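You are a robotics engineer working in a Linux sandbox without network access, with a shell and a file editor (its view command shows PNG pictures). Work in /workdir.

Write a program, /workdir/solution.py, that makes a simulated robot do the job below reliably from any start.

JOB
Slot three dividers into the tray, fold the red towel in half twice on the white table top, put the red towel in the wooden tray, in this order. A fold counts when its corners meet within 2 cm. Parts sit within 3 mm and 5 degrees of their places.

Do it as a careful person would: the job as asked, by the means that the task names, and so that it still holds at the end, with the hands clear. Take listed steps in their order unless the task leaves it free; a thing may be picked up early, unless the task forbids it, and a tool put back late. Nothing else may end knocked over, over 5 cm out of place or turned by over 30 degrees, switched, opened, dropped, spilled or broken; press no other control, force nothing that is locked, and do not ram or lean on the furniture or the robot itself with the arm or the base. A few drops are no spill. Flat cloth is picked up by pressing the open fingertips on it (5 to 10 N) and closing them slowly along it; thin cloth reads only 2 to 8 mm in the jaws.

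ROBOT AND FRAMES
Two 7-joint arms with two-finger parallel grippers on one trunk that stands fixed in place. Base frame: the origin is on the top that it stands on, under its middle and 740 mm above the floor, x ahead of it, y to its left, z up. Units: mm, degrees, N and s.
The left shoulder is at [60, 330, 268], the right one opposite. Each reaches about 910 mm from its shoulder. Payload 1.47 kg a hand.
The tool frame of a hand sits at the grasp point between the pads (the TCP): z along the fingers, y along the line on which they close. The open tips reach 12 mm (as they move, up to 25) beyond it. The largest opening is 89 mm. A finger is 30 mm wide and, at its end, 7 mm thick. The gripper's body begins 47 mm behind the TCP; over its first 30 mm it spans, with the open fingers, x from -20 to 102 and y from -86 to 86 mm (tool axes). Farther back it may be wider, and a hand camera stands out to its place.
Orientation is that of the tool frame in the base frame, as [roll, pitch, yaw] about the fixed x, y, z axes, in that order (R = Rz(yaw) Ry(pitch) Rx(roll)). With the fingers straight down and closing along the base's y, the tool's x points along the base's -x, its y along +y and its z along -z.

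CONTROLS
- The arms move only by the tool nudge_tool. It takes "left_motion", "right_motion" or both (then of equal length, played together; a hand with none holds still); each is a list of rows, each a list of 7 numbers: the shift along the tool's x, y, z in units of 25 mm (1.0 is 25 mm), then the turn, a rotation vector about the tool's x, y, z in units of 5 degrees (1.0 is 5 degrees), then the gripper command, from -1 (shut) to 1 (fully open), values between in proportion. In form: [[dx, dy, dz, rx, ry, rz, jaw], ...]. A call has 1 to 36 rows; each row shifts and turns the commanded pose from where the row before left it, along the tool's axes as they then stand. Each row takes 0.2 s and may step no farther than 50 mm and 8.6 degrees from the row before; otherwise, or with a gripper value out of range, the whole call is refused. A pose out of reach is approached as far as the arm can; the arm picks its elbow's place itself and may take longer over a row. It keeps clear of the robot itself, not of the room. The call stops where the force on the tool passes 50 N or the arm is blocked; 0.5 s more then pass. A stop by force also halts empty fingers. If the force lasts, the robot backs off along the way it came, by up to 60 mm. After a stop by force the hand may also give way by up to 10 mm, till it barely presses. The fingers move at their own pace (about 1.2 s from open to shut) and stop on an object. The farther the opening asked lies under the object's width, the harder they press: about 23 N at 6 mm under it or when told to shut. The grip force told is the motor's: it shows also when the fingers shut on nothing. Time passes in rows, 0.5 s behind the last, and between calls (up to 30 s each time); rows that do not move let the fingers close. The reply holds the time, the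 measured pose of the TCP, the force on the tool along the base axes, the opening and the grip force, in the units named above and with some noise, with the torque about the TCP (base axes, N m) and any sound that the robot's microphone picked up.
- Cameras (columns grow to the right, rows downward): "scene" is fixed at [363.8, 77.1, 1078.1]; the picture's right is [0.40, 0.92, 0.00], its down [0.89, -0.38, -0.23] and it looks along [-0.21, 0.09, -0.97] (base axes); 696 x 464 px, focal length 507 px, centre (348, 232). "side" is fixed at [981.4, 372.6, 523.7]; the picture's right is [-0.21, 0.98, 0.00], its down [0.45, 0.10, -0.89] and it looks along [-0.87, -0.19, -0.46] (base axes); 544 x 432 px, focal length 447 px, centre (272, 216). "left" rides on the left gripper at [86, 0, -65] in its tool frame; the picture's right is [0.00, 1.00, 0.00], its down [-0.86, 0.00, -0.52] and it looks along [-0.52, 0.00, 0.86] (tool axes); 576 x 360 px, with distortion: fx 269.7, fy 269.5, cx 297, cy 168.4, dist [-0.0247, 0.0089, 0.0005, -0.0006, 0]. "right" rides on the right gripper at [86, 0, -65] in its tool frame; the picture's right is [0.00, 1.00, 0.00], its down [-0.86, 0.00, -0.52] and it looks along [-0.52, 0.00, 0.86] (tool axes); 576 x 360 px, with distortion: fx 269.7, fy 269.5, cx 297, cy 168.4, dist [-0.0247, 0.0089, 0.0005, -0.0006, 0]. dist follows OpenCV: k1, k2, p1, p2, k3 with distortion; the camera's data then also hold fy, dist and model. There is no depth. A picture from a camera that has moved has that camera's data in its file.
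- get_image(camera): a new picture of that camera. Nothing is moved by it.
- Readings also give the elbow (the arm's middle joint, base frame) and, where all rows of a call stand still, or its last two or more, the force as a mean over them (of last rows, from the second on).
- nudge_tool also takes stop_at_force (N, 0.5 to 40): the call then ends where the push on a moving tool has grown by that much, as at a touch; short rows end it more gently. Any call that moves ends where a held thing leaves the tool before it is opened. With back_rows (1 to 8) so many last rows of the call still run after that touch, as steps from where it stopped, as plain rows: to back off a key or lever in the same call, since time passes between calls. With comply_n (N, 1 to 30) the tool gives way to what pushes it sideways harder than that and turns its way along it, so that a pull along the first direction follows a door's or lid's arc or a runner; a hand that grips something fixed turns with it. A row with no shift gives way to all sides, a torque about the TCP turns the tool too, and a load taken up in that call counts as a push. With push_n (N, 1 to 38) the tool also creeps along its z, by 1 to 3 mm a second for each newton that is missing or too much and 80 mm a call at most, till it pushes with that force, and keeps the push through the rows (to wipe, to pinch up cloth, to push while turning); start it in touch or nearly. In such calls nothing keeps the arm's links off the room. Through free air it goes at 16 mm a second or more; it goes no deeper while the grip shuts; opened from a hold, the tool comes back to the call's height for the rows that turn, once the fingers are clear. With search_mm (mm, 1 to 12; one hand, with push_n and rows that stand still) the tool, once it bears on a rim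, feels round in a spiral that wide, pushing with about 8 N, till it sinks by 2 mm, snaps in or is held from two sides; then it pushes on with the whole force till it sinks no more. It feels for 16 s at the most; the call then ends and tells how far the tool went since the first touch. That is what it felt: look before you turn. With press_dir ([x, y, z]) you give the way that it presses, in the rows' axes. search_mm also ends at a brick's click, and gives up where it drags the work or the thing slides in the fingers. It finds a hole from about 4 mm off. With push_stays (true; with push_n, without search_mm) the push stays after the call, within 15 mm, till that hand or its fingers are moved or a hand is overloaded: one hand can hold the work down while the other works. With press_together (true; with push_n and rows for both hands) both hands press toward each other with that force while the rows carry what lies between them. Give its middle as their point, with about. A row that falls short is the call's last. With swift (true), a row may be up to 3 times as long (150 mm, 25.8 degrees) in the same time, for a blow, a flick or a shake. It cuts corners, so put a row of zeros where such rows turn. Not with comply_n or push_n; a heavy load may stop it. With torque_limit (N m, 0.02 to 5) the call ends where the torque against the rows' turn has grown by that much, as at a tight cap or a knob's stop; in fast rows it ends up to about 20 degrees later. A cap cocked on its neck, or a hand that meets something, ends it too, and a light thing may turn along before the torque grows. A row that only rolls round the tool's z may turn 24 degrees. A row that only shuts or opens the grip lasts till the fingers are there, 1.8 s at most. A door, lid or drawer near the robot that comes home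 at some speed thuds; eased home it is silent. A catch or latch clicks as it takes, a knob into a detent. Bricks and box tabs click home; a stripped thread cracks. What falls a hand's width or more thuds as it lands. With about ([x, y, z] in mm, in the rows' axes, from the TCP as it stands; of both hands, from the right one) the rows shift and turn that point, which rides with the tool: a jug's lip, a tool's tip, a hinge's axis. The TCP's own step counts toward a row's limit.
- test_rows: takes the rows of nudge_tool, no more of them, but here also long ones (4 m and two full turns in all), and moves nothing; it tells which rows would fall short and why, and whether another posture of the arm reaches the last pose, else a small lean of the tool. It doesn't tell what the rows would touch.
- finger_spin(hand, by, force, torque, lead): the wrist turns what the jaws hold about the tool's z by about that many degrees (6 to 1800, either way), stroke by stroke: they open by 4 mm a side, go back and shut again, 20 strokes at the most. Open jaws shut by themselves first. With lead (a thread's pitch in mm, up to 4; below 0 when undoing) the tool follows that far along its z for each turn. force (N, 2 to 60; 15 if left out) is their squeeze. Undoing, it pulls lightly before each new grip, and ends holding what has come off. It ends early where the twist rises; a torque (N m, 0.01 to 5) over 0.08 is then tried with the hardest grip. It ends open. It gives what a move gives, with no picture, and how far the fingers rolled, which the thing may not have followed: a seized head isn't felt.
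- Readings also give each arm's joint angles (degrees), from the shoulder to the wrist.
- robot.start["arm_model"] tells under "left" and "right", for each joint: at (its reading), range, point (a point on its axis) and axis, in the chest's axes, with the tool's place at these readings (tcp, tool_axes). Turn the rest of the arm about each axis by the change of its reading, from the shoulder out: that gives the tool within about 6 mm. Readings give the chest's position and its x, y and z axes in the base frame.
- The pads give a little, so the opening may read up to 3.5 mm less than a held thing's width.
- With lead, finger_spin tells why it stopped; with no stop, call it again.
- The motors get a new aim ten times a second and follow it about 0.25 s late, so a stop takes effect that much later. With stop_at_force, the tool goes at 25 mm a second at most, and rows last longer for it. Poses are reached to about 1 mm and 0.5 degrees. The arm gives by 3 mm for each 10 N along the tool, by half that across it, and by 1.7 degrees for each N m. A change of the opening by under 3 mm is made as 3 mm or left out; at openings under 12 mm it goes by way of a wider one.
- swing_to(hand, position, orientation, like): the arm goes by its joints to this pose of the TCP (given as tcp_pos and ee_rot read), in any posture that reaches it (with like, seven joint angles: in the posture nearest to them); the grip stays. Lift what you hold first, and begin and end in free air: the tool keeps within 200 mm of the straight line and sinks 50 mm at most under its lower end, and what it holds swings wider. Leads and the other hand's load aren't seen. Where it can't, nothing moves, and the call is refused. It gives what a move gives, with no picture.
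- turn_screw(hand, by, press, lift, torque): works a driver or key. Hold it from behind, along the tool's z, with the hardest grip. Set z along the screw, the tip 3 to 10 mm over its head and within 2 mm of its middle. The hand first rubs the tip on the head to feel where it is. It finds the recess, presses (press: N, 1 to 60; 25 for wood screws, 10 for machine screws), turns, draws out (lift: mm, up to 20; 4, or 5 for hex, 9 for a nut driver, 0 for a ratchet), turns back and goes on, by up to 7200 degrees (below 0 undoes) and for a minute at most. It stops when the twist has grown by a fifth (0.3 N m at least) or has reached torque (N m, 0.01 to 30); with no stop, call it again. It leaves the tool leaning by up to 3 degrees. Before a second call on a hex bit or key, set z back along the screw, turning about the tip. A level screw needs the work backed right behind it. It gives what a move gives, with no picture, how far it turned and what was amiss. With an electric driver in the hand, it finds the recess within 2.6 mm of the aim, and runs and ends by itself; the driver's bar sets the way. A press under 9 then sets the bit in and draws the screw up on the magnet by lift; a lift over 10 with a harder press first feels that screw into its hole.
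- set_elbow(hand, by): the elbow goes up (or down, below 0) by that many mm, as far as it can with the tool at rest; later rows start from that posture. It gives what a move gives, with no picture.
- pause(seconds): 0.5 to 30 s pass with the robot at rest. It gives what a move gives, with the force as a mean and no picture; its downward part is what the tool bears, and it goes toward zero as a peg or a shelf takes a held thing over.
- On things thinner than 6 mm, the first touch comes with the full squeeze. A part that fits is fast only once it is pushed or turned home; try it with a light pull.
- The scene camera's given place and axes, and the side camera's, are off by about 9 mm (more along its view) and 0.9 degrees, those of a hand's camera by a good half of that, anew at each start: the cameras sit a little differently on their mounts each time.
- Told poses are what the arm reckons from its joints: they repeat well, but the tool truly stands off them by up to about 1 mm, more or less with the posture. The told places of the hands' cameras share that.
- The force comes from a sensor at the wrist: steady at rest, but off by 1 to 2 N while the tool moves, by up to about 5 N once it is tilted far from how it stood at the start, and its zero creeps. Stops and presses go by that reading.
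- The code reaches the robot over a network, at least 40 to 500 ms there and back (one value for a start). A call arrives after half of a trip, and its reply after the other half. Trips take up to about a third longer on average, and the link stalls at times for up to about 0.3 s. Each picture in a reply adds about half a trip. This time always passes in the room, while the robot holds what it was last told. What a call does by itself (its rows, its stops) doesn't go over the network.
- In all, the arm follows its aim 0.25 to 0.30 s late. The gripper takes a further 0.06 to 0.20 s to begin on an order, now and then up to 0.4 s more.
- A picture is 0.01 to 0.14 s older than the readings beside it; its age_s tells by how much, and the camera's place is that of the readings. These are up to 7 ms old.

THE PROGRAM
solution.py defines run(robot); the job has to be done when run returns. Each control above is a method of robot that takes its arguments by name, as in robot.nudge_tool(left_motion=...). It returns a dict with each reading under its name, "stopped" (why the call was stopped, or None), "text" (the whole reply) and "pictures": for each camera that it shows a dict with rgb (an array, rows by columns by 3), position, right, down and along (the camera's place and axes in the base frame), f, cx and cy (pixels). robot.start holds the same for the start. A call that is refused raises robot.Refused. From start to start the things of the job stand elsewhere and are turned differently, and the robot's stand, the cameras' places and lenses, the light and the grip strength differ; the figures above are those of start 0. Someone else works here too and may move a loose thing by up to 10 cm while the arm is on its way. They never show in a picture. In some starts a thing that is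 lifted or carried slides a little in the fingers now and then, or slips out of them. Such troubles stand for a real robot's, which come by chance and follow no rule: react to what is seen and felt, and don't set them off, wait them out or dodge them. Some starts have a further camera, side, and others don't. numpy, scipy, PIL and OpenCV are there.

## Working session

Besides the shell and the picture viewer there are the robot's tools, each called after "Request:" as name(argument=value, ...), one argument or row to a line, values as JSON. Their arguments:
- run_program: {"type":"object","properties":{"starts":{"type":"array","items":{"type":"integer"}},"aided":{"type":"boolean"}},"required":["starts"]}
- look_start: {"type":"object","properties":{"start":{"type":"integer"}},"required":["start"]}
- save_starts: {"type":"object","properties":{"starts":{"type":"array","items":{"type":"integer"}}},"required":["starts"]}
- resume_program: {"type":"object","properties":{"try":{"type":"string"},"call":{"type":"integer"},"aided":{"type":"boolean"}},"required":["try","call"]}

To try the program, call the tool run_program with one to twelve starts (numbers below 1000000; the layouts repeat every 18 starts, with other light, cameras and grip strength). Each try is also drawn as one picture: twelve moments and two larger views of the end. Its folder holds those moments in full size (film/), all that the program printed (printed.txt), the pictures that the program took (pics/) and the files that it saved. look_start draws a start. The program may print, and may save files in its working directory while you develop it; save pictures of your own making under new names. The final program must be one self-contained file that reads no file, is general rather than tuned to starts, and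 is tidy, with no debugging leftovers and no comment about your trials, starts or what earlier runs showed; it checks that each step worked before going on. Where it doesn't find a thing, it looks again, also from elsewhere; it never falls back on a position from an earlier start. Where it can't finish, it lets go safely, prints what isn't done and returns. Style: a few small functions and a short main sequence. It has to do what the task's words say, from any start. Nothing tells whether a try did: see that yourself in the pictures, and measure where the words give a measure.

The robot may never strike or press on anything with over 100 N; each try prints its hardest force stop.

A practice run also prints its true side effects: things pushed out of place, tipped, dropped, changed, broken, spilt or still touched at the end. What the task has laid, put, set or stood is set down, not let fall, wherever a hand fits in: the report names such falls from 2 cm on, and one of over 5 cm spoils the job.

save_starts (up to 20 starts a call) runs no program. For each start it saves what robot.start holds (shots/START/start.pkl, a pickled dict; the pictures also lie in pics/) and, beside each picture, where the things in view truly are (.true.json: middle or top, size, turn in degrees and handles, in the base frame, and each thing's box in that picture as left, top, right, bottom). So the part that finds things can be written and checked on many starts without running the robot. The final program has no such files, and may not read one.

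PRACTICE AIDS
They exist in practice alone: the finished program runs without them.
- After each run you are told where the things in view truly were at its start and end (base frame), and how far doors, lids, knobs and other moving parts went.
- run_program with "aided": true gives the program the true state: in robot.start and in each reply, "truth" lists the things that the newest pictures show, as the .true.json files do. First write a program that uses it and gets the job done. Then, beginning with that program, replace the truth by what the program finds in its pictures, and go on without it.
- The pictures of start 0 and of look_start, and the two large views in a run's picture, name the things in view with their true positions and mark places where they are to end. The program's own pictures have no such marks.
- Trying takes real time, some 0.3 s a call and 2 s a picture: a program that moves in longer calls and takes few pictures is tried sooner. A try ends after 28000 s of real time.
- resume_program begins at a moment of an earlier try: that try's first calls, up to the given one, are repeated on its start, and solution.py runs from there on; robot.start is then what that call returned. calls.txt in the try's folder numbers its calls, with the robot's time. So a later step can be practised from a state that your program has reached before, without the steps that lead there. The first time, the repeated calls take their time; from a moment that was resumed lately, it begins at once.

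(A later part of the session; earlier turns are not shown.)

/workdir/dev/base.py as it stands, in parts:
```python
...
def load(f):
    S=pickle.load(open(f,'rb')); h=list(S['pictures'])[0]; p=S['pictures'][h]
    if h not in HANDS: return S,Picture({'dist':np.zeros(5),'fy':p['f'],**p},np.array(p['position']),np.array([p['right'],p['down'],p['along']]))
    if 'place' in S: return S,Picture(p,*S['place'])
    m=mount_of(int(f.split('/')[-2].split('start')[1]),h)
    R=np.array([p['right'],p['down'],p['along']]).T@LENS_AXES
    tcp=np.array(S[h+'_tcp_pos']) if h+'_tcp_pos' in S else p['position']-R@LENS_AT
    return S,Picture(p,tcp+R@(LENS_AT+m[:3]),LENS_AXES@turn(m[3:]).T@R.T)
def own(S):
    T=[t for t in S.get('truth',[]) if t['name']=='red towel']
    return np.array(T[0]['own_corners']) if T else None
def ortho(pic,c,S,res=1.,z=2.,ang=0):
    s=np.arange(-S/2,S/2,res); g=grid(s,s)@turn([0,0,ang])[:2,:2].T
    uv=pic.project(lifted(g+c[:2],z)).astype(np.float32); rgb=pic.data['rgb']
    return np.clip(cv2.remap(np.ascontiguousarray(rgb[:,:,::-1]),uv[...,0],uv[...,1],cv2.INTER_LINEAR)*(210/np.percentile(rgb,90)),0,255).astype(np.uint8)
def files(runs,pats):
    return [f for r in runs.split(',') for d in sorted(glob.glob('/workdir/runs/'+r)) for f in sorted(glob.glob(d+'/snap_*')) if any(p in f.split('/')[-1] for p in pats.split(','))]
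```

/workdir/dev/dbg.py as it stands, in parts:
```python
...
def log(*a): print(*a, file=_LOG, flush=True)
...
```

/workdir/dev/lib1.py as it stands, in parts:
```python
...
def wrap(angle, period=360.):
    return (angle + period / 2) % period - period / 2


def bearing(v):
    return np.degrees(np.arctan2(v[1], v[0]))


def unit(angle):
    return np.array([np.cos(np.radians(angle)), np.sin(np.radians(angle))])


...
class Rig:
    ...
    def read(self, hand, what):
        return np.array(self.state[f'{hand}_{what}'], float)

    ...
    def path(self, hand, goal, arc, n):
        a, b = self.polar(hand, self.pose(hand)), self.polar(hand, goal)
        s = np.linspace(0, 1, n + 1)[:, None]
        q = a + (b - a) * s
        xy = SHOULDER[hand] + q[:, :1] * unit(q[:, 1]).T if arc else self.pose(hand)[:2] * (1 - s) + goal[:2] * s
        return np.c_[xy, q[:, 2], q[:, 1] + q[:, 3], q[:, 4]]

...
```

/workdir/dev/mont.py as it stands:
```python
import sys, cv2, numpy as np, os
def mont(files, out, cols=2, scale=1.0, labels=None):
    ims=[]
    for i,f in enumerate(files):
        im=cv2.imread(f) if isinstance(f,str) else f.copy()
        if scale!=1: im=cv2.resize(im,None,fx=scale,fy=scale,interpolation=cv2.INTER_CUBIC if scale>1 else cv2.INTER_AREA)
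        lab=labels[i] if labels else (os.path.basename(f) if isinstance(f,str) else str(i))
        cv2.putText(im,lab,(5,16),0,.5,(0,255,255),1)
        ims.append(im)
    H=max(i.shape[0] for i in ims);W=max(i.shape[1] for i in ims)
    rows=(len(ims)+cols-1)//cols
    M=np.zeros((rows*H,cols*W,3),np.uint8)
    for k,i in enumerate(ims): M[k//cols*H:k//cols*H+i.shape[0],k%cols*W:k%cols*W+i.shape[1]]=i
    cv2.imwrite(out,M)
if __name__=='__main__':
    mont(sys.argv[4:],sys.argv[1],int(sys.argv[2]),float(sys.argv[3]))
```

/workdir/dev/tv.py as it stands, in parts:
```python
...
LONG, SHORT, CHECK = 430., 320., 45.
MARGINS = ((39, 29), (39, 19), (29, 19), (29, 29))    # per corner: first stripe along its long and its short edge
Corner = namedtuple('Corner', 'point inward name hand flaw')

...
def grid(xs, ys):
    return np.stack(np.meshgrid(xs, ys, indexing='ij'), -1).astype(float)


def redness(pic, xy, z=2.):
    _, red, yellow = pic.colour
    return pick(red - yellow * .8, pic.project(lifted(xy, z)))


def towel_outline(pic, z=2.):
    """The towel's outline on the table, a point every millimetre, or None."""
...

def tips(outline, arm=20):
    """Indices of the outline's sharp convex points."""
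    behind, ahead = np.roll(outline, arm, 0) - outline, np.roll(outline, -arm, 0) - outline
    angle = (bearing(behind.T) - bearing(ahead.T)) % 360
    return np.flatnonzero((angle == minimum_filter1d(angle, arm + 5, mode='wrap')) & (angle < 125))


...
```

```bash
cd /workdir/dev; cat dbg.py; cat tow.py; cat base.py; cat ov.py; cat sv.py
```

```text
import pickle, json, time, sys
np.set_printoptions(precision=1, suppress=True, linewidth=200)
_LOG = open('log.txt', 'w'); _N = [0]; _C = [0]
def log(*a): print(*a, file=_LOG, flush=True)
def things(rig, name): return [t for t in getattr(rig, 'truth', []) if t['name'] == name]
def tw(rig, tag=''):
    t = things(rig, 'red towel')
    log('  T', tag, 't', rig.state['t'], 'call', _C[0], t and (np.array(t[0]['own_corners']).astype(int).tolist(), t[0]['lies_open'], t[0]['top_z']))
_picture = Rig.picture
def _saved(rig, hand, tag=None):
    pic = _picture(rig, hand); _N[0] += 1
    f = sys._getframe(1)
    while f.f_code.co_name in ('look', 'survey', '<dictcomp>', '<listcomp>'): f = f.f_back
    tag = tag or f.f_code.co_name.replace('_', '')
    pickle.dump({**rig.state, 'pictures': {hand: pic.data}, 'truth': getattr(rig, 'truth', []), 'place': (pic.position, pic.axes)}, open(f'snap_{_N[0]:03d}_{hand}_{tag}.pkl', 'wb'))
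    tw(rig, f'#{_N[0]} {tag}')
    return pic
Rig.picture = _saved
def show(rig, tag=''):
    log('  S', tag, 't', rig.state['t'], 'call', _C[0], *[f"| {h[0]} {rig.pose(h).round().astype(int)} F{rig.state[h+'_wrist_force']} w{rig.state[h+'_gripper_width']}" for h in HANDS], (rig.state['stopped'] or '')[:60])
def resumed(robot):
    g = Rig(robot); start = int(__import__('os').getcwd().split('start')[-1])
    S0 = pickle.load(open(f'/workdir/shots/{start}/start.pkl', 'rb'))
    robot.start['arm_model'] = S0['arm_model']
    g.mount = {h: find_mount([S0['pictures'][h]])[0] for h in HANDS}
    g.jaw = {h: (0 if g.read(h, 'grasp_force') > 5 else float(g.read(h, 'gripper_width'))) for h in HANDS}
    return g
_call = Rig.call
def _logged(self, name, **args):
    _C[0] += 1
    r = _call(self, name, **args)
    if 'truth' in r: self.truth = r['truth']
    for h in HANDS:
        if h + '_elbow' in r and r[h + '_elbow'][0] < -160: log('ELBOW', name, h, r[h + '_elbow'], [int(v) for v in r[h + '_joint angles']])
    if r.get('stopped') and 'as was asked' not in r['stopped']: log('STOP', r.get('t'), r['stopped'][:150])
    if 'fell short' in r.get('text', '') or 'falls short' in r.get('text', ''): log('SHORT', r.get('t'), r['text'][:200])
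    return r
Rig.call = _logged
def truth(g, tag):
    r = g.call('get_image', camera='scene'); _N[0] += 1
    pickle.dump({**g.state, **r}, open(f'snap_{_N[0]:03d}_scene_{tag}.pkl', 'wb'))
    tw(g, f'#{_N[0]} {tag}'); t = things(g, 'red towel')
    return np.array(t[0]['own_corners']) if t else None


# ---------------------------------------------------------------- handling the towel
INSET = 38.


def twist(hand, xy, heading):
    return wrap(heading - bearing(xy - SHOULDER[hand]))


def reaches(hand, xy, heading):
    return (215 < np.linalg.norm(xy - SHOULDER[hand]) < 700 and np.linalg.norm(xy - SHOULDER[OTHER[hand]]) > 190
            and np.linalg.norm(xy) > 150 and abs(twist(hand, xy, heading)) < 155)


def holds(rig, hand):
    return rig.jaw[hand] == 0 and rig.read(hand, 'gripper_width') > .8


def pinch(rig, hand, xy, heading, span=38., force=7.):
    rig.jaw[hand] = span
    rig.swing(hand, [*xy, 120, heading, 0])
    rig.move({hand: [*xy, 50, heading, 0]}, step=25)
    rig.move({hand: [*xy, 16, heading, 0]}, step=4, stop_at_force=4)
    if rig.grip({hand: 0}, 12, push_n=force):
        rig.grip({hand: 0}, 3, push_n=force)
    rig.move({hand: [*xy, 60, heading, 0]}, step=12); show(rig, 'pinched')
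    return holds(rig, hand)


def shifted(rig, hand, z):
    pose = rig.pose(hand)
    pose[2] = z
    return pose


def let_go(rig, hand):
    if rig.jaw[hand] == 0:
        rig.move({hand: shifted(rig, hand, 45)}, step=20)
        rig.grip({hand: 45})
        rig.move({hand: shifted(rig, hand, 130)}, step=25)


def survey(rig, hand, y):
    rig.grip({hand: OPEN})
    pic = rig.look(hand, [410, y], 420)
    outline = towel_outline(pic)
    found = corners(pic, outline) if outline is not None else []
    log('corners', [(c.point.round().tolist(), round(c.inward), c.name, c.hand, round(c.flaw, 2)) for c in found if c.flaw < 2])
    return outline, [c for c in found if c.flaw < 1.3]


def take_corner(rig, hand, corner):
    heading = wrap(corner.inward + 180)
    if not reaches(hand, corner.point + INSET * unit(corner.inward), heading):
        log('cannot reach', hand, corner); return None
    rig.grip({hand: OPEN})
    pic = rig.look(hand, corner.point + 10 * unit(heading), 230, heading, 15)
    outline = towel_outline(pic)
    close = [c for c in (corners(pic, outline) if outline is not None else []) if np.linalg.norm(c.point - corner.point) < 20]
    log('close', close)
    if close and close[0].flaw < 1:
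        corner = close[0]
        for span in (38, 48):
            if pinch(rig, hand, corner.point + (19 + span / 2) * unit(corner.inward), wrap(corner.inward + 180), span):
                return corner
            rig.grip({hand: span})


def take_tip(rig, hand, outline, away_from):
    """Pinch the towel well inside the end of it that lies farthest from a point."""
    tip = outline[np.linalg.norm(outline - away_from, axis=1).argmax()]
    ring = grid(np.arange(-80, 81, 4), np.arange(-80, 81, 4)).reshape(-1, 2)
    ring = tip + ring[np.abs(np.linalg.norm(ring, axis=1) - 75) < 3]
    xy = max(ring, key=lambda p: cv2.pointPolygonTest(outline.astype(np.float32), p, True))
    heading = bearing(tip - xy)
    heading = heading if abs(twist(hand, xy, heading)) < 150 else wrap(heading + 180)
    log('tip', tip, xy, heading)
    return reaches(hand, xy, heading) and pinch(rig, hand, xy, heading, 44)


def trail(rig, hand, middle):
    """Let the towel hang from one hand and lay it out behind that hand."""
    side, heading = SIDE[hand], 70 * SIDE[hand]
    rig.move({hand: shifted(rig, hand, 280)}, step=30)
    rig.move({hand: [330, middle - 190 * side, 540, heading, 0]}, step=30, arc=True)
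    rig.call('pause', seconds=1.5); truth(rig, 'hang')
    rig.move({hand: [330, middle + 240 * side, 170, heading, 0]}, step=20); show(rig, 'trailed')


def abreast(x, middle, span, z, splay):
    return {hand: [x, middle + SIDE[hand] * span / 2, z, SIDE[hand] * splay, 0] for hand in HANDS}


def stretch(rig, middle, span, splay, most):
    """Lift the towel with both hands and part them until it is taut; gives their distance."""
    rig.move({hand: shifted(rig, hand, 170) for hand in HANDS}, step=25)
    rig.move(abreast(400, middle, span, 380, splay), step=25)

    def pull():
        return (rig.read('right', 'wrist_force')[1] - rig.read('left', 'wrist_force')[1]) / 2

    slack = pull(); show(rig, 'slack'); P = []
    while span < most and pull() < slack + 1.2:
        span += 8
        rig.move(abreast(400, middle, span, 380, splay)); P.append(round(pull() - slack, 1))
    log('stretch', span, P); show(rig, 'taut')
    return span - 8


def unfold(rig, middle):
    holder, held = None, None
    looker = 'right' if middle > 0 else 'left'
    outline, found = survey(rig, looker, middle * .6)
    for cycle in range(8):
        log('== cycle', cycle, holder, held)
        if holder and not holds(rig, holder):
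            log('lost'); let_go(rig, holder); holder = held = None
        for corner in found:
            if held and corner.name == 3 - held.name and corner.hand != holder:
                partner = take_corner(rig, OTHER[holder], corner)
                if partner and partner.name == corner.name:
                    return True
                let_go(rig, OTHER[holder])
        if not held or held.name == 3 or cycle % 3 == 2:
            for corner in found:
                hands = [h for h in HANDS if corner.hand in (h, None) and reaches(h, corner.point + INSET * unit(corner.inward), corner.inward + 180)]
                if hands:
                    for hand in HANDS: let_go(rig, hand)
                    rig.park(OTHER[hands[0]])
                    held = take_corner(rig, hands[0], corner)
                    holder = hands[0] if held else None
                    break
        if not holder:
            holder = looker
            outline, found = survey(rig, looker, middle * .6)
            xy = outline.mean(0)
            holder = min(HANDS, key=lambda h: abs(np.linalg.norm(xy - SHOULDER[h]) - 400))
            rig.park(OTHER[holder])
            heading = bearing(xy - SHOULDER[holder])
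            rig.jaw[holder] = 60; rig.swing(holder, [*xy, 130, heading, 0])
            for z in (48, 38, 29):
                rig.grip({holder: 60}); rig.move({holder: [*xy, z, heading, 0]}, step=10); rig.grip({holder: 0}); show(rig, 'heap')
                if holds(rig, holder): break
        helper = OTHER[holder]
        rig.park(helper)
        trail(rig, holder, middle)
        outline, found = survey(rig, helper, middle - 60 * SIDE[holder])
        at = rig.pose(holder)[:2]
        if np.linalg.norm(outline - at, axis=1).max() < 300:
            let_go(rig, holder); rig.park(holder)
            holder = helper if take_tip(rig, helper, outline, at) else None
            held, found = None, []
            continue
        if not take_tip(rig, helper, outline, at):
            let_go(rig, helper); continue
        span = stretch(rig, middle, np.linalg.norm(rig.read('left', 'tcp_pos') - rig.read('right', 'tcp_pos')), 80, 500)
        truth(rig, 'diagonal')
        rig.move(abreast(470, middle, span, 310, 80), step=20)
        rig.move(abreast(265, middle, span, 140, 80), step=15); truth(rig, 'diaglaid')
        for hand in HANDS: rig.picture(hand, 'both')
        free = helper if held else holder
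        let_go(rig, free); holder = OTHER[free]
        outline, found = survey(rig, free, middle - 60 * SIDE[holder])


def run(robot):
    rig = Rig(robot); rig.truth = robot.start['truth']
    middle = 200 * np.sign([t for t in things(rig, 'wooden tray') if 'centre' in t][0]['centre'][1])
    for hand in HANDS:
        rig.park(hand); rig.picture(hand, 'park')
    if not unfold(rig, middle):
        print('not unfolded'); return
    span = stretch(rig, middle, 320, 55, 420); C = truth(rig, 'curtain')
    print('long edge', span, rig.state['t'], _C[0])
    rig.move(abreast(490, middle, span, 350, 45), step=20)
    rig.move(abreast(265, middle, span, 165, 45), step=15); C = truth(rig, 'half')
    rig.move({h: [*rig.pose(h)[:4], 25] for h in HANDS})
    for hand in HANDS: rig.picture(hand, 'half')
    low = C[np.argsort(C[:, 2])[:2], :2]; low = dict(zip(HANDS, low[np.argsort(-low[:, 1])]))
    goal = {h: low[h] - 36 * unit(45 * SIDE[h]) for h in HANDS}
    for back, z in ((85, 150), (35, 100)):
        rig.move({h: [*(goal[h] - [back, 0]), z, 45 * SIDE[h], 0] for h in HANDS}, step=15)
    for hand in HANDS: rig.picture(hand, 'over')
    rig.move({h: [*goal[h], 32, 45 * SIDE[h], 0] for h in HANDS}, step=10); show(rig, 'down')
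    for hand in HANDS: rig.picture(hand, 'down')
    rig.grip({h: 36 for h in HANDS})
    rig.move({h: shifted(rig, h, 130) for h in HANDS}, step=20)
    near, far = HANDS if middle > 0 else HANDS[::-1]
    rig.park(near); survey(rig, far, middle); rig.park(far)
import sys,pickle,glob,time,os
sys.path.insert(0,'/workdir/dev')
exec(''.join(open(f'/workdir/dev/{n}.py').read() for n in ('lib1','cam','tv')))
from mont import mont
np.set_printoptions(precision=1,suppress=True,linewidth=200)
_M={}
def mount_of(st,h):
    if (st,h) not in _M: _M[st,h]=find_mount([pickle.load(open(f'/workdir/shots/{st}/start.pkl','rb'))['pictures'][h]])[0]
    return _M[st,h]
def load(f):
    S=pickle.load(open(f,'rb')); h=list(S['pictures'])[0]; p=S['pictures'][h]
    if h not in HANDS: return S,Picture({'dist':np.zeros(5),'fy':p['f'],**p},np.array(p['position']),np.array([p['right'],p['down'],p['along']]))
    if 'place' in S: return S,Picture(p,*S['place'])
    m=mount_of(int(f.split('/')[-2].split('start')[1]),h)
    R=np.array([p['right'],p['down'],p['along']]).T@LENS_AXES
    tcp=np.array(S[h+'_tcp_pos']) if h+'_tcp_pos' in S else p['position']-R@LENS_AT
    return S,Picture(p,tcp+R@(LENS_AT+m[:3]),LENS_AXES@turn(m[3:]).T@R.T)
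def own(S):
    T=[t for t in S.get('truth',[]) if t['name']=='red towel']
    return np.array(T[0]['own_corners']) if T else None
def ortho(pic,c,S,res=1.,z=2.,ang=0):
    s=np.arange(-S/2,S/2,res); g=grid(s,s)@turn([0,0,ang])[:2,:2].T
    uv=pic.project(lifted(g+c[:2],z)).astype(np.float32); rgb=pic.data['rgb']
    return np.clip(cv2.remap(np.ascontiguousarray(rgb[:,:,::-1]),uv[...,0],uv[...,1],cv2.INTER_LINEAR)*(210/np.percentile(rgb,90)),0,255).astype(np.uint8)
def files(runs,pats):
    return [f for r in runs.split(',') for d in sorted(glob.glob('/workdir/runs/'+r)) for f in sorted(glob.glob(d+'/snap_*')) if any(p in f.split('/')[-1] for p in pats.split(','))]
# ortho views: ov.py runs cols pats size res [cx]
exec(open('/workdir/dev/base.py').read())
cols=int(sys.argv[2]); S=int(sys.argv[4]) if len(sys.argv)>4 else 600; res=float(sys.argv[5]) if len(sys.argv)>5 else 2.
ims=[];labs=[]
for f in files(sys.argv[1],sys.argv[3]):
    s,pic=load(f); C=own(s); o=towel_outline(pic)
    c=(o.min(0)+o.max(0))/2 if o is not None else np.array([300,0.])
    im=ortho(pic,c,S,res)
    if C is not None:
        for i,q in enumerate(pic.hit(pic.project(C),2)):
            u,v=((q[:2]-c+S/2)/res).astype(int)[::-1].tolist()
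            cv2.circle(im,(u,v),2,(0,255,0),-1); cv2.putText(im,str(i),(u+5,v),0,.5,(255,0,0),1)
    ims.append(im); labs.append(f.split('/')[-2].split('_start')[1]+' '+f.split('/')[-1][5:-4].replace('left','L').replace('right','R')+' @%d,%d'%(c[0],c[1]))
mont(ims,'/workdir/view/a.png',cols,1,labs)
# raw snaps: sv.py runs cols pats scale
exec(open('/workdir/dev/base.py').read())
cols=int(sys.argv[2]); sc=float(sys.argv[4]) if len(sys.argv)>4 else 1
ims=[];labs=[]
for f in files(sys.argv[1],sys.argv[3]):
    s,pic=load(f); C=own(s); im=pic.data['rgb'][:,:,::-1]; k=sc*(.78 if 'scene' in f else 1)
    im=cv2.resize(np.clip(im*(200/np.percentile(im,90)),0,255).astype(np.uint8),None,fx=k,fy=k,interpolation=cv2.INTER_AREA)
    if C is not None:
        for i,(u,v) in enumerate((pic.project(C)*k).clip(-999,2999).astype(int).tolist()):
            cv2.circle(im,(u,v),2,(0,255,0),-1); cv2.putText(im,str(i),(u+5,v),0,.5,(255,0,0),1)
    ims.append(im); labs.append(f.split('/')[-2].split('_start')[1]+' '+f.split('/')[-1][5:-4])
mont(ims,'/workdir/view/a.png',cols,1,labs)
```

```bash
cd /workdir/dev; python3 ov.py '019_start4' 5 'unfold,both' 640 2; cat ../runs/019_start4/log.txt | cut -c1-230 | grep -v '^  S' | head -80
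```

```text
  T #1 park t 3.5 call 2 ([[170, -180, 14], [279, -217, 1], [411, -76, 1], [257, 4, 1]], 0.23, 67.0)
  T #2 park t 8.0 call 4 ([[170, -180, 14], [279, -217, 1], [411, -76, 1], [257, 4, 1]], 0.23, 67.0)
  T #3 unfold t 12.5 call 7 ([[170, -180, 14], [279, -217, 1], [411, -76, 1], [257, 4, 1]], 0.23, 67.0)
corners [([261.0, -2.0], -69, 2, 'left', np.float64(1.91))]
== cycle 0 None None
  T #4 unfold t 15.9 call 10 ([[170, -180, 14], [279, -217, 1], [411, -76, 1], [257, 4, 1]], 0.23, 67.0)
corners [([261.0, -2.0], -69, 3, None, np.float64(1.99))]
  T #5 hang t 40.5 call 20 ([[401, 42, 178], [346, 33, 277], [299, -25, 411], [377, -46, 379]], 0.12, 534.0)
  T #6 unfold t 51.5 call 24 ([[417, -195, 1], [334, -246, 3], [297, -430, 42], [384, -503, 1]], 0.26, 162.0)
corners []
STOP 54.4 stopped in row 7 (right hand): the force on the tool passed its limit at 58 N (the readings are from after the stop); the commanded pose is now the me
tip [ 395.8 -188.3] [ 355.8 -252.3] 57.9946167919165
== cycle 1 left None
  T #7 hang t 80.0 call 38 ([[394, -200, 143], [351, -246, 144], [267, -435, 51], [384, -485, 1]], 0.27, 181.0)
  T #8 unfold t 87.1 call 42 ([[357, 98, 142], [325, 44, 144], [293, -300, 1], [386, -183, 1]], 0.31, 180.0)
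corners [([294.0, -297.0], 47, 2, 'left', np.float64(1.09))]
tip [ 297.9 -296. ] [ 345.9 -240. ] -130.6012946450045
stretch 366.98965328868906 [np.float64(-0.1), np.float64(0.1), np.float64(0.1), np.float64(0.0), np.float64(0.1), np.float64(0.6), np.float64(1.0), np.float64(1.4)]
  T #9 diagonal t 118.1 call 58 ([[419, 43, 350], [354, -56, 200], [375, -449, 353], [418, -266, 143]], 0.18, 388.0)
  T #10 diaglaid t 124.9 call 61 ([[285, 38, 108], [291, -56, 1], [234, -439, 110], [390, -266, 13]], 0.3, 147.0)
  T #11 both t 124.9 call 62 ([[284, 39, 108], [291, -56, 1], [234, -439, 110], [390, -266, 13]], 0.3, 146.0)
  T #12 both t 124.9 call 63 ([[284, 39, 108], [291, -56, 1], [234, -439, 110], [390, -266, 13]], 0.3, 146.0)
  T #13 unfold t 135.4 call 69 ([[310, 36, 1], [275, -74, 1], [243, -446, 114], [392, -272, 13]], 0.39, 134.0)
corners []
== cycle 2 right None
  T #14 hang t 146.8 call 74 ([[348, 76, 70], [359, -19, 148], [343, -83, 522], [389, 25, 282]], 0.1, 538.0)
  T #15 unfold t 157.0 call 78 ([[416, -56, 1], [336, -208, 1], [336, -514, 149], [358, -317, 1]], 0.32, 167.0)
corners []
tip [408.5 -56.3] [ 368.5 -120.3] 57.9946167919165
stretch 392.28094632145996 [np.float64(0.4), np.float64(0.2), np.float64(0.4), np.float64(0.6), np.float64(1.1), np.float64(1.9)]
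  T #16 diagonal t 182.1 call 92 ([[430, 63, 322], [378, -96, 166], [378, -463, 350], [408, -284, 137]], 0.15, 372.0)
  T #17 diaglaid t 188.8 call 95 ([[295, 61, 82], [327, -105, 1], [232, -447, 102], [393, -296, 2]], 0.32, 130.0)
  T #18 both t 188.8 call 96 ([[294, 61, 82], [327, -105, 1], [232, -447, 102], [393, -296, 2]], 0.32, 130.0)
  T #19 both t 188.8 call 97 ([[294, 61, 82], [327, -105, 1], [232, -447, 102], [393, -296, 2]], 0.32, 130.0)
  T #20 unfold t 198.9 call 103 ([[294, 64, 86], [337, -88, 1], [253, -432, 1], [390, -275, 13]], 0.36, 130.0)
corners []
== cycle 3 left None
STOP 206.4 stopped in row 15 (right hand): the force on the tool passed its limit at 60 N (the readings are from after the stop) (hand on the other arm); the com
  T #21 hang t 208.7 call 108 ([[389, -238, 397], [345, -318, 247], [292, -349, 11], [363, -355, 69]], 0.1, 454.0)
  T #22 unfold t 216.7 call 112 ([[394, 95, 137], [320, -32, 1], [365, -371, 1], [383, -205, 12]], 0.31, 163.0)
corners []
tip [ 367.1 -365.9] [ 355.1 -293.9] -80.53767779197439
stretch 401.29620716899865 [np.float64(0.1), np.float64(0.0), np.float64(0.2), np.float64(0.6), np.float64(1.0), np.float64(1.6)]
  T #23 diagonal t 243.4 call 126 ([[431, 70, 326], [374, -113, 175], [402, -469, 330], [407, -268, 120]], 0.13, 372.0)
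  T #24 diaglaid t 249.9 call 129 ([[298, 65, 89], [322, -111, 1], [258, -463, 89], [414, -274, 13]], 0.32, 133.0)
  T #25 both t 249.9 call 130 ([[299, 64, 89], [322, -111, 1], [258, -463, 89], [414, -274, 13]], 0.32, 133.0)
  T #26 both t 249.9 call 131 ([[299, 65, 89], [322, -111, 1], [258, -463, 89], [414, -274, 13]], 0.32, 133.0)
  T #27 unfold t 260.0 call 137 ([[323, 12, 1], [323, -129, 1], [254, -460, 87], [420, -287, 13]], 0.39, 127.0)
corners []
== cycle 4 right None
  T #28 hang t 272.5 call 142 ([[343, -10, 65], [291, -49, 193], [369, -74, 515], [362, -46, 250]], 0.1, 533.0)
  T #29 unfold t 283.5 call 146 ([[369, -108, 1], [294, -232, 1], [360, -505, 129], [355, -336, 1]], 0.28, 160.0)
corners []
tip [369.6 -69. ] [ 321.6 -129. ] 51.34019174590991
STOP 294.4 stopped in row 8 (left hand): the held thing left the tool; the commanded pose is now the measured one
stretch 373.57783199727163 [np.float64(0.1), np.float64(0.3), np.float64(0.4), np.float64(1.0), np.float64(1.6)]
  T #30 diagonal t 307.8 call 160 ([[434, 39, 334], [374, -77, 223], [401, -450, 320], [402, -249, 123]], 0.15, 381.0)
  T #31 diaglaid t 314.7 call 163 ([[298, 36, 93], [276, -73, 11], [262, -442, 77], [381, -244, 1]], 0.29, 141.0)
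  T #32 both t 314.7 call 164 ([[299, 36, 93], [276, -73, 11], [262, -442, 77], [381, -244, 1]], 0.29, 141.0)
  T #33 both t 314.7 call 165 ([[299, 36, 93], [276, -73, 11], [262, -442, 77], [381, -244, 1]], 0.29, 141.0)
  T #34 unfold t 324.8 call 171 ([[298, 46, 95], [280, -49, 8], [251, -412, 5], [380, -226, 1]], 0.33, 140.0)
corners []
== cycle 5 left None
STOP 332.2 stopped in row 15 (right hand): the force on the tool passed its limit at 60 N (the readings are from after the stop) (hand on the other arm); the com
  T #35 hang t 334.7 call 176 ([[384, -248, 387], [332, -311, 294], [325, -311, 27], [328, -274, 98]], 0.08, 447.0)
```

View /workdir/view/a.png

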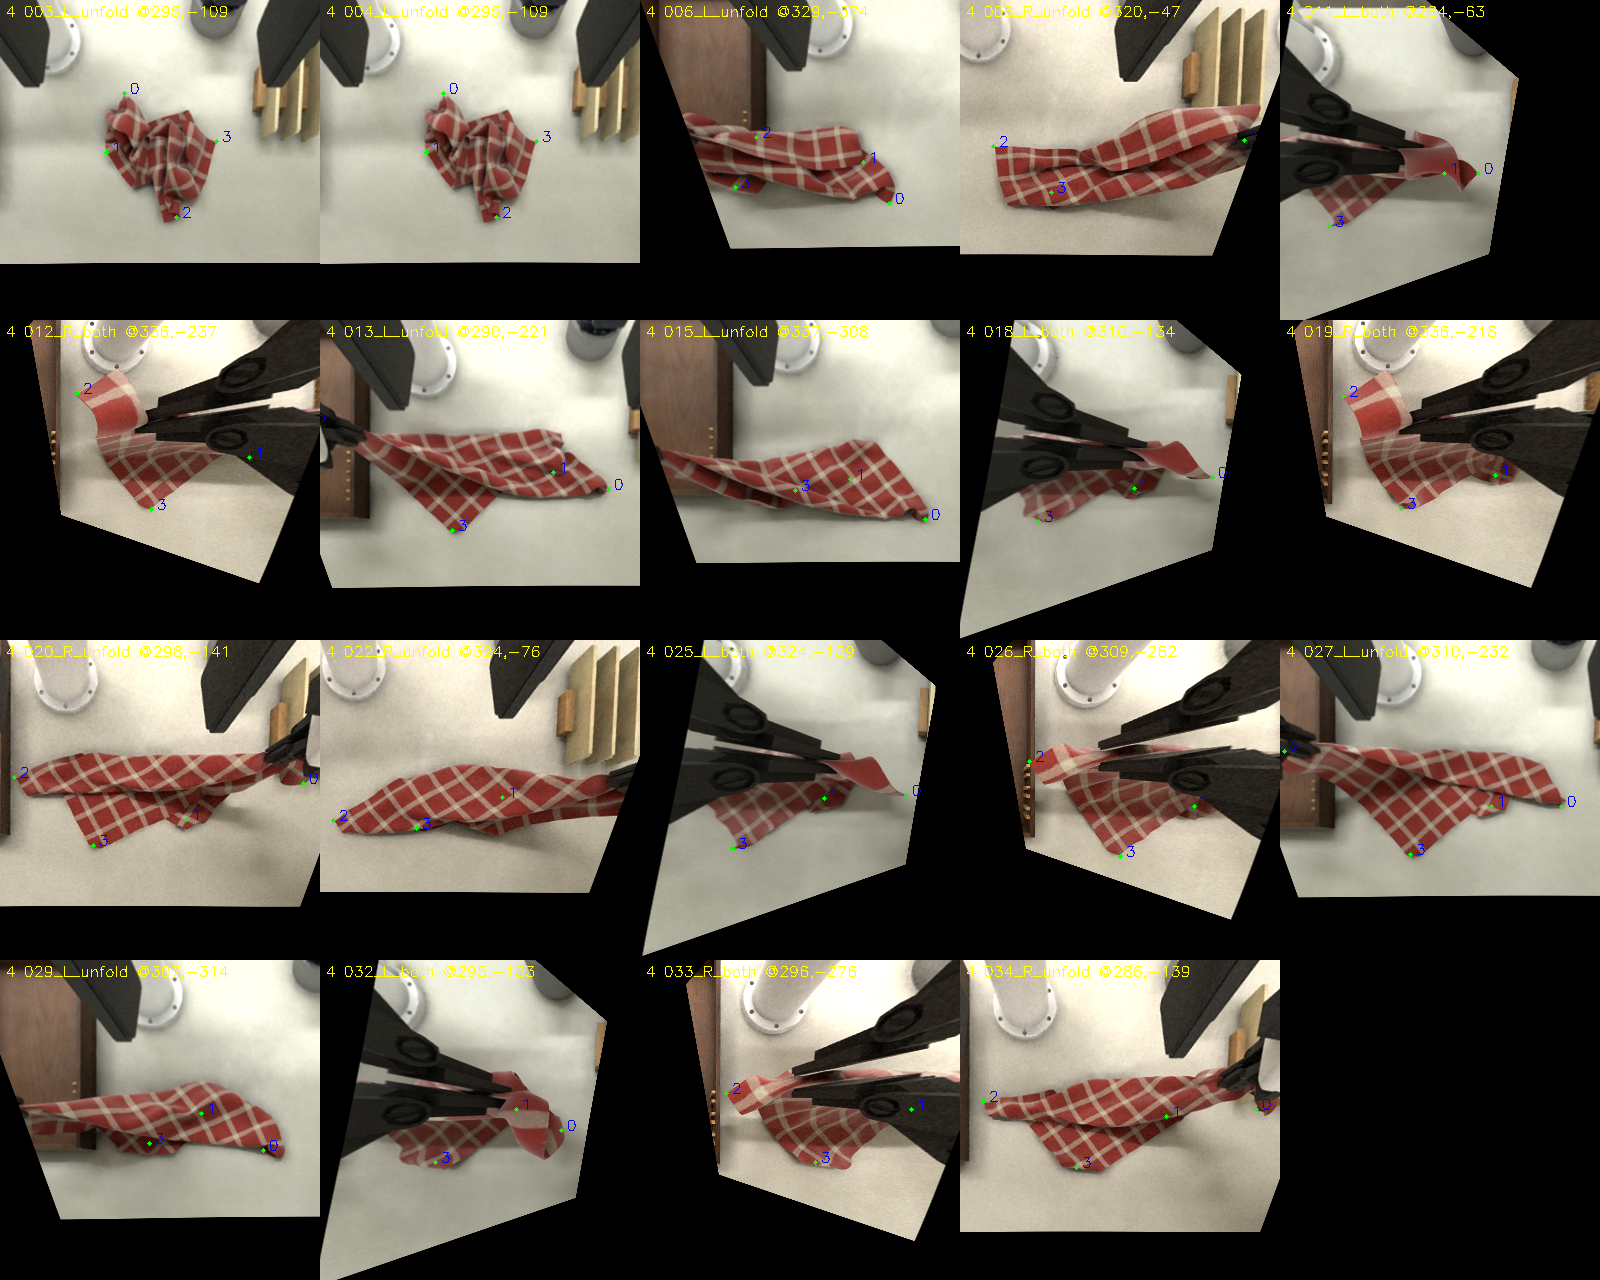

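```bash
cd /workdir/runs; python3 - <<'E'
import glob,re
for f in sorted(glob.glob('01*/log.txt')):
    best=[]
    for l in open(f):
        m=re.search(r"\]\], ([0-9.]+), ([0-9.]+)\)",l)
        if m and float(m.group(1))>.6: best.append(l.strip()[:170])
    if best:
        print(f); print('\n'.join('   '+b for b in best[:6]))
E
ls; python3 - <<'E'
import json
d=json.load(open('/workdir/shots/4/pics/000_scene.true.json')) if __import__('os').path.exists('/workdir/shots/4/pics/000_scene.true.json') else None
for t in (d if isinstance(d,list) else d.get('things',[])):
    if 'towel' in t['name']: print(t)
E
```

```text
015_start16/log.txt
   a t 138.5 ([[294, -63, 104], [420, -21, 1], [526, -401, 1], [298, -386, 98]], 0.66, 118.0)
   a t 142.7 ([[233, -62, 9], [413, -10, 1], [520, -396, 1], [241, -385, 2]], 0.81, 24.0)
   open t 145.0 ([[229, -77, 10], [409, -9, 1], [519, -394, 1], [228, -390, 21]], 0.84, 33.0)
   up t 147.1 ([[246, -96, 21], [409, -9, 1], [519, -394, 1], [220, -422, 22]], 0.87, 28.0)
   t 153.5 ([[246, -96, 21], [409, -9, 1], [519, -394, 1], [220, -422, 22]], 0.87, 28.0)
   t 159.6 ([[246, -96, 21], [409, -9, 1], [519, -394, 1], [220, -422, 22]], 0.87, 28.0)
016_start16/log.txt
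   s3 t 171.9 ([[245, -97, 20], [409, -9, 1], [518, -394, 1], [198, -447, 1]], 0.88, 29.0)
   s3 t 173.7 ([[245, -97, 20], [409, -9, 1], [518, -394, 1], [201, -443, 14]], 0.88, 29.0)
   s0 t 186.2 ([[158, -20, 28], [338, 35, 1], [463, -264, 1], [159, -350, 14]], 0.77, 36.0)
   s0 t 187.9 ([[156, -21, 30], [338, 36, 1], [463, -263, 1], [158, -349, 14]], 0.77, 35.0)
017_start16/log.txt
   f1 t 138.2 ([[262, -43, 73], [435, -4, 1], [516, -398, 1], [268, -363, 68]], 0.74, 88.0)
   f2 t 151.6 ([[263, -44, 74], [415, -2, 1], [448, -400, 1], [268, -364, 67]], 0.65, 88.0)
   f3 t 163.2 ([[264, -44, 74], [433, 10, 1], [511, -396, 1], [267, -363, 66]], 0.74, 88.0)
018_start16/log.txt
   a t 161.8 ([[246, -96, 21], [409, -9, 1], [519, -394, 1], [220, -422, 22]], 0.87, 28.0)
   p t 176.5 ([[246, -100, 20], [415, -16, 1], [517, -393, 18], [230, -424, 22]], 0.84, 30.0)
   up t 179.5 ([[246, -100, 20], [415, -16, 1], [504, -383, 77], [233, -424, 22]], 0.82, 77.0)
   down t 203.1 ([[246, -100, 20], [415, -16, 1], [517, -393, 20], [232, -425, 22]], 0.84, 30.0)
   open t 205.2 ([[246, -100, 21], [415, -16, 1], [520, -397, 11], [229, -425, 22]], 0.85, 30.0)
   away t 208.2 ([[246, -100, 20], [415, -16, 1], [520, -397, 11], [229, -425, 22]], 0.85, 30.0)
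002_start0
003_start7
004_start12
004_start5
004_start7
005_start3
006_start0
006_start1
006_start10
006_start13
006_start16
006_start17
006_start2
006_start3
006_start4
006_start6
006_start8
006_start9
007_start0
007_start1
007_start13
007_start14
007_start16
007_start17
007_start2
007_start3
007_start7
007_start8
008_start14
009_start14
010_start1
010_start12
010_start13
010_start17
010_start4
010_start6
011_start4
012_start1
012_start12
012_start13
012_start16
012_start3
012_start4
012_start6
012_start9
013_start16
014_start16
015_start16
016_start16
017_start16
018_start16
019_start0
019_start1
019_start12
019_start16
019_start3
019_start4
019_start6
019_start9
{'name': 'red towel', 'centre': [282.0, -118.0, 19.0], 'corners': [[420.0, -101.0, 12.0], [257.0, 4.0, 1.0], [170.0, -180.0, 14.0], [250.0, -220.0, 8.0]], 'top_z': 67.0, 'own_corners': [[170.0, -180.0, 14.0], [279.0, -217.0, 1.0], [411.0, -76.0, 1.0], [257.0, 4.0, 1.0]], 'lies_open': 0.23, 'box': [359, 250, 465, 338]}
```

```bash
cd /workdir/runs; tail -8 018_start16/calls.txt | cut -c1-150; wc -l 018_start16/calls.txt; ls 018_start16; cd ../dev; python3 sv.py 018_start16 3 away,_a. 0.8
```

```text
103 208.2 s nudge_tool
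104 208.5 s get_image
105 210.6 s nudge_tool
106 210.8 s get_image
107 211.2 s get_image
108 232.1 s pause
109 232.4 s get_image
110 232.8 s get_image
110 018_start16/calls.txt
calls.txt
film
film.png
log.txt
pics
printed.txt
snap_001_scene_a.pkl
snap_002_left_before.pkl
snap_003_scene_p.pkl
snap_004_left_pinched.pkl
snap_005_right_pinched.pkl
snap_006_scene_up.pkl
snap_007_left_up.pkl
snap_008_right_up.pkl
snap_009_scene_down.pkl
snap_010_scene_open.pkl
snap_011_left_open.pkl
snap_012_scene_away.pkl
snap_013_left_away.pkl
snap_014_right_away.pkl
snap_015_scene_later.pkl
snap_016_left_later.pkl
solution.py
```

View /workdir/view/a.png

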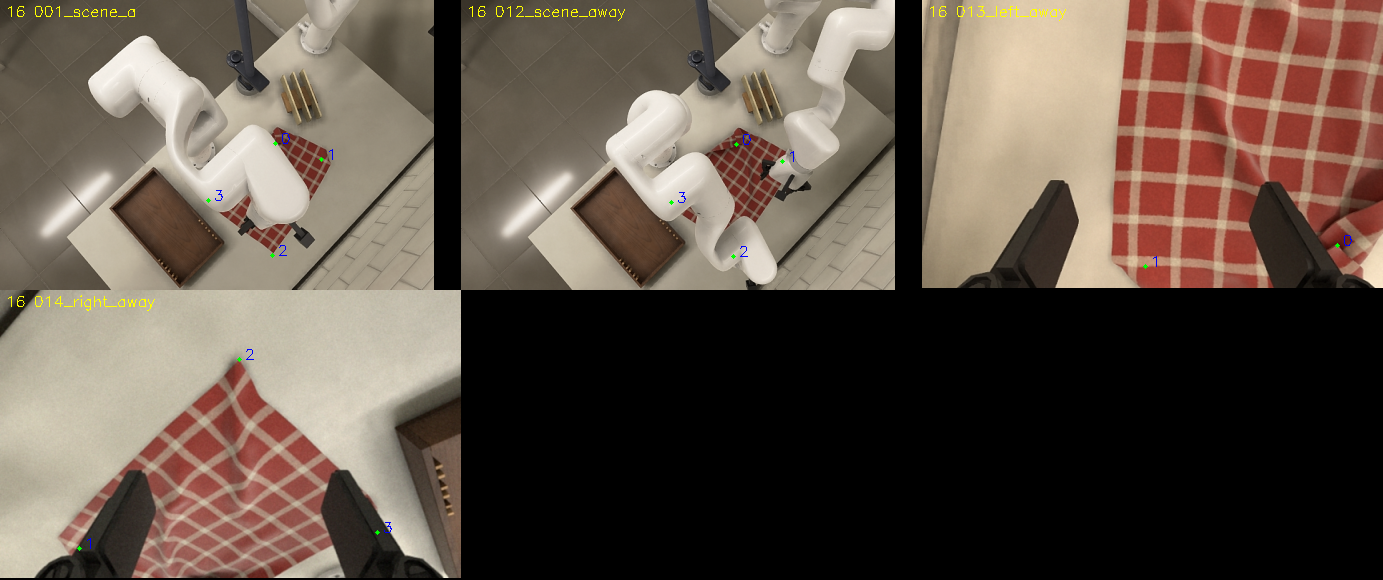

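```bash
cd /workdir/dev; cp tv.py tv_old.py; python3 - <<'E'
s=open('tv.py').read()
s=s[:s.index('def tips(')]
s=s.replace("Corner = namedtuple('Corner', 'point inward name hand flaw')","Corner = namedtuple('Corner', 'point inward name hand flaw gap')")
s+='''def tips(outline, arm=30):
    """The outline's sharp convex points, each with the bearing that leads inward."""
    behind, ahead = np.roll(outline, arm, 0) - outline, np.roll(outline, -arm, 0) - outline
    angle = (bearing(behind.T) - bearing(ahead.T)) % 360
    sharp = (angle == minimum_filter1d(angle, arm + 5, mode='wrap')) & (angle < 135)
    return zip(outline[sharp], (bearing(ahead.T) + angle / 2)[sharp])


def plaid(s, first):
    """Redness at distance s inside an edge whose first stripe lies at `first`."""
    return (.25 + .75 * np.clip((np.abs(wrap(s - first, CHECK)) - 5.2) / 4 + .5, 0, 1)) * np.clip(s / 3 + .5, 0, 1)


def corners(pic, outline):
    """Each tip of the outline matched with the towel's corners, best first; `flaw` is under 1 for a true one."""
    s, wide = np.arange(-8, 62.), np.arange(-28, 76.)
    mask = (s[:, None] + s > 22).astype(np.float32)
    kinds = [(name, hand, np.float32(np.outer(plaid(s, margins[::way][0]), plaid(s, margins[::way][1]))))
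             for name, margins in enumerate(MARGINS) for way, hand in ((1, 'right'), (-1, 'left'))]
    found = []
    for tip, inward in tips(outline):
        fits = []
        for angle in inward + np.arange(-21, 22, 1.5):
            ways = unit(angle + np.array([-45, 45])).T
            patch = np.nan_to_num(redness(pic, tip + grid(wide, wide) @ ways), nan=.6)
            patch = np.float32(np.clip(patch / max(.5, np.percentile(patch[35:, 35:], 80)), 0, 1))
            for name, hand, pattern in kinds:
                error, _, at, _ = cv2.minMaxLoc(cv2.matchTemplate(patch, pattern, cv2.TM_SQDIFF, mask=mask))
                fits.append((error, tip + (np.array(at[::-1]) + wide[0] - s[0]) @ ways, angle, name, hand))
        error, point, angle, name, hand = min(fits, key=lambda fit: fit[0])
        found.append(Corner(point, wrap(angle), name, hand if name != 3 else None, np.sqrt(error / mask.sum()) / .2,
                            np.linalg.norm(outline - point, axis=1).min()))
    return sorted(found, key=lambda corner: corner.flaw)
'''
open('tv.py','w').write(s)
E
cat > tc.py <<'E'
exec(open('/workdir/dev/base.py').read())
R=[]; t0=time.time(); F=[f for f in files(sys.argv[1],sys.argv[2]) if 'scene' not in f]
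for f in F:
    s,pic=load(f); C=own(s)
    if C is None or pic.position[2]<200: continue
    o=towel_outline(pic)
    if o is None: continue
    for c in corners(pic,o):
        d=np.linalg.norm(C[:,:2]-c.point,axis=1); i=d.argmin()
        R.append((c.flaw,f,c,i,d[i],C[i,2],pic))
print(len(F),time.time()-t0)
R.sort(key=lambda r:r[0]); a,b=map(float,sys.argv[3].split(',')); ims=[];labs=[]
for lo in np.arange(.2,1.5,.1):
    rr=[r for r in R if lo<=r[0]<lo+.1]; print('%.1f'%lo,len(rr),'near',sum(r[4]<28 for r in rr),'named',sum(r[4]<28 and r[3]==r[2].name for r in rr))
rr=[r for r in R if a<=r[0]<b]; rr=rr[::len(rr)//60+1]
for fl,f,c,i,d,z,pic in rr:
    im=ortho(pic,c.point+30*unit(c.inward),150,1.,ang=c.inward-45)
    cv2.circle(im,(54,54),2,(0,255,0),-1)
    cv2.putText(im,'%d%s>%d d%d z%d g%d'%(c.name,(c.hand or '-')[0],i,d,z,c.gap),(2,145),0,.42,(255,0,0),1)
    ims.append(im); labs.append('%.2f '%fl+f.split('/')[-2][1:3]+'s'+f.split('/')[-2].split('start')[1]+' '+f.split('/')[-1][6:8])
mont(ims,'/workdir/view/a.png',10,1,labs)
E
python3 tc.py '01*' '_' 0.5,1.15
```

```text
128 251.0919895172119
0.2 0 near 0 named 0
0.3 0 near 0 named 0
0.4 9 near 9 named 9
0.5 8 near 5 named 5
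0.6 4 near 2 named 2
0.7 8 near 3 named 1
0.8 7 near 4 named 2
0.9 17 near 9 named 2
1.0 33 near 10 named 3
1.1 32 near 14 named 3
1.2 53 near 12 named 4
1.3 41 near 16 named 6
1.4 51 near 15 named 7
```

View /workdir/view/a.png

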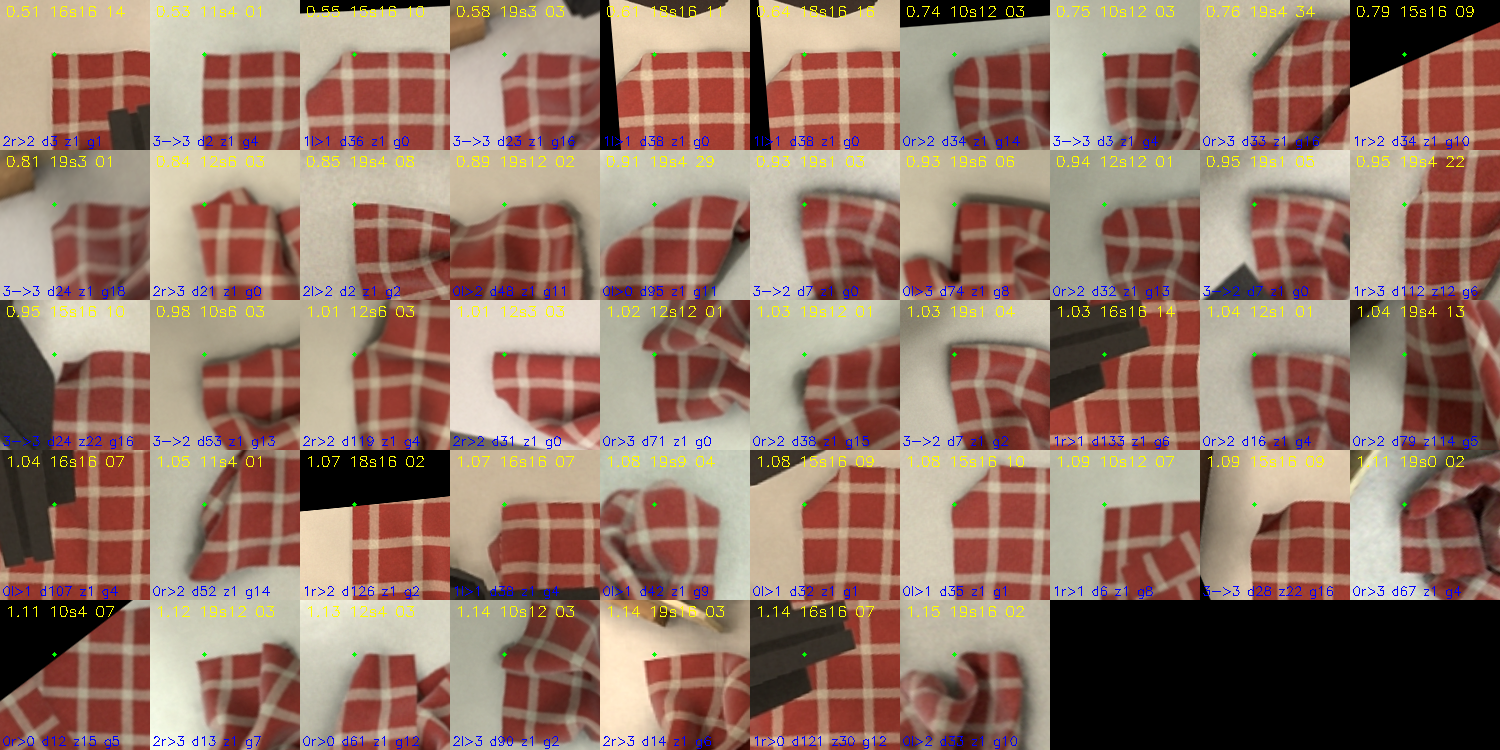

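```bash
cd /workdir/dev; python3 - <<'E'
s=open('tv.py').read()
a=s.index('def corners(')
s=s[:a]+'''def corners(pic, outline):
    """Each tip of the outline matched with the towel's corners, best first; `flaw` is under 1 for a true one."""
    s, wide = np.arange(-8, 70., 2), np.arange(-46, 84., 2)
    mask = (s[:, None] + s > 26).astype(np.float32)
    kinds = [(name, hand, np.float32(np.outer(plaid(s, margins[::way][0]), plaid(s, margins[::way][1]))))
             for name, margins in enumerate(MARGINS) for way, hand in ((1, 'right'), (-1, 'left'))]
    found = []
    for tip, inward in tips(outline):
        fits = []
        for angle in inward + np.arange(-26, 27, 2):
            ways = unit(angle + np.array([-45, 45])).T
            patch = np.nan_to_num(redness(pic, tip + grid(wide, wide) @ ways), nan=.6)
            patch = np.float32(np.clip(patch / max(.5, np.percentile(patch[28:, 28:], 80)), 0, 1))
            power = cv2.matchTemplate(patch ** 2, mask, cv2.TM_CCORR)
            for name, hand, pattern in kinds:
                errors = power - 2 * cv2.matchTemplate(patch, pattern * mask, cv2.TM_CCORR) + np.sum(pattern ** 2 * mask)
                error, _, at, _ = cv2.minMaxLoc(errors)
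                fits.append((error, tip + (2 * np.array(at[::-1]) + wide[0] - s[0]) @ ways, angle, name, hand))
        error, point, angle, name, hand = min(fits, key=lambda fit: fit[0])
        found.append(Corner(point, wrap(angle), name, hand if name != 3 else None, np.sqrt(error / mask.sum()) / .16,
                            np.linalg.norm(outline - point, axis=1).min()))
    return sorted(found, key=lambda corner: corner.flaw)
'''
open('tv.py','w').write(s)
E
python3 - <<'E'
exec(open('/workdir/dev/base.py').read())
for f in files('018_start16,019_start4,019_start3','left_later,right_away,013_,020_,027_,034_,003_'):
    if 'scene' in f: continue
    s,pic=load(f); t=time.time(); o=towel_outline(pic); t1=time.time(); cs=corners(pic,o)
    print(f[-36:],round(t1-t,2),round(time.time()-t1,2),[(c.point.round().tolist(),round(c.inward),c.name,c.hand,float(round(c.flaw,2)),round(c.gap)) for c in cs[:2]])
E
```

```text
s/018_start16/snap_013_left_away.pkl 0.12 0.62 [([422.0, -3.0], -121, 1, 'right', 1.350000023841858, 1), ([498.0, -267.0], 146, 2, 'right', 1.399999976158142, 0)]
/018_start16/snap_014_right_away.pkl 0.07 1.49 [([339.0, -424.0], 58, 0, 'right', 0.7300000190734863, 10), ([202.0, -370.0], 55, 0, 'left', 1.159999966621399, 15)]
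/018_start16/snap_016_left_later.pkl 0.1 0.74 [([453.0, -23.0], -123, 1, 'left', 0.6899999976158142, 0), ([422.0, -4.0], -122, 1, 'right', 1.3899999856948853, 0)]
/019_start4/snap_003_left_unfold.pkl 0.06 0.73 [([168.0, -216.0], 40, 2, 'right', 1.75, 29), ([357.0, -27.0], -156, 3, None, 1.7799999713897705, 9)]
/019_start4/snap_013_left_unfold.pkl 0.07 0.82 [([403.0, -273.0], 180, 3, None, 0.7200000286102295, 13), ([298.0, -388.0], 94, 0, 'right', 1.25, 6)]
019_start4/snap_020_right_unfold.pkl 0.11 0.95 [([401.0, -279.0], 160, 3, None, 0.699999988079071, 13), ([252.0, -432.0], 77, 2, 'left', 1.8200000524520874, 6)]
/019_start4/snap_027_left_unfold.pkl 0.07 0.52 [([431.0, -290.0], 174, 3, None, 0.7099999785423279, 11), ([302.0, -1.0], -114, 1, 'left', 1.7300000190734863, 7)]
019_start4/snap_034_right_unfold.pkl 0.06 0.64 [([401.0, -197.0], 171, 0, 'right', 0.9900000095367432, 16), ([392.0, -248.0], 171, 0, 'left', 1.2200000286102295, 14)]
019_start3/snap_003_right_unfold.pkl 0.11 1.45 [([235.0, -129.0], 106, 3, None, 1.2100000381469727, 18), ([82.0, -44.0], 74, 0, 'left', 1.7300000190734863, 26)]
```

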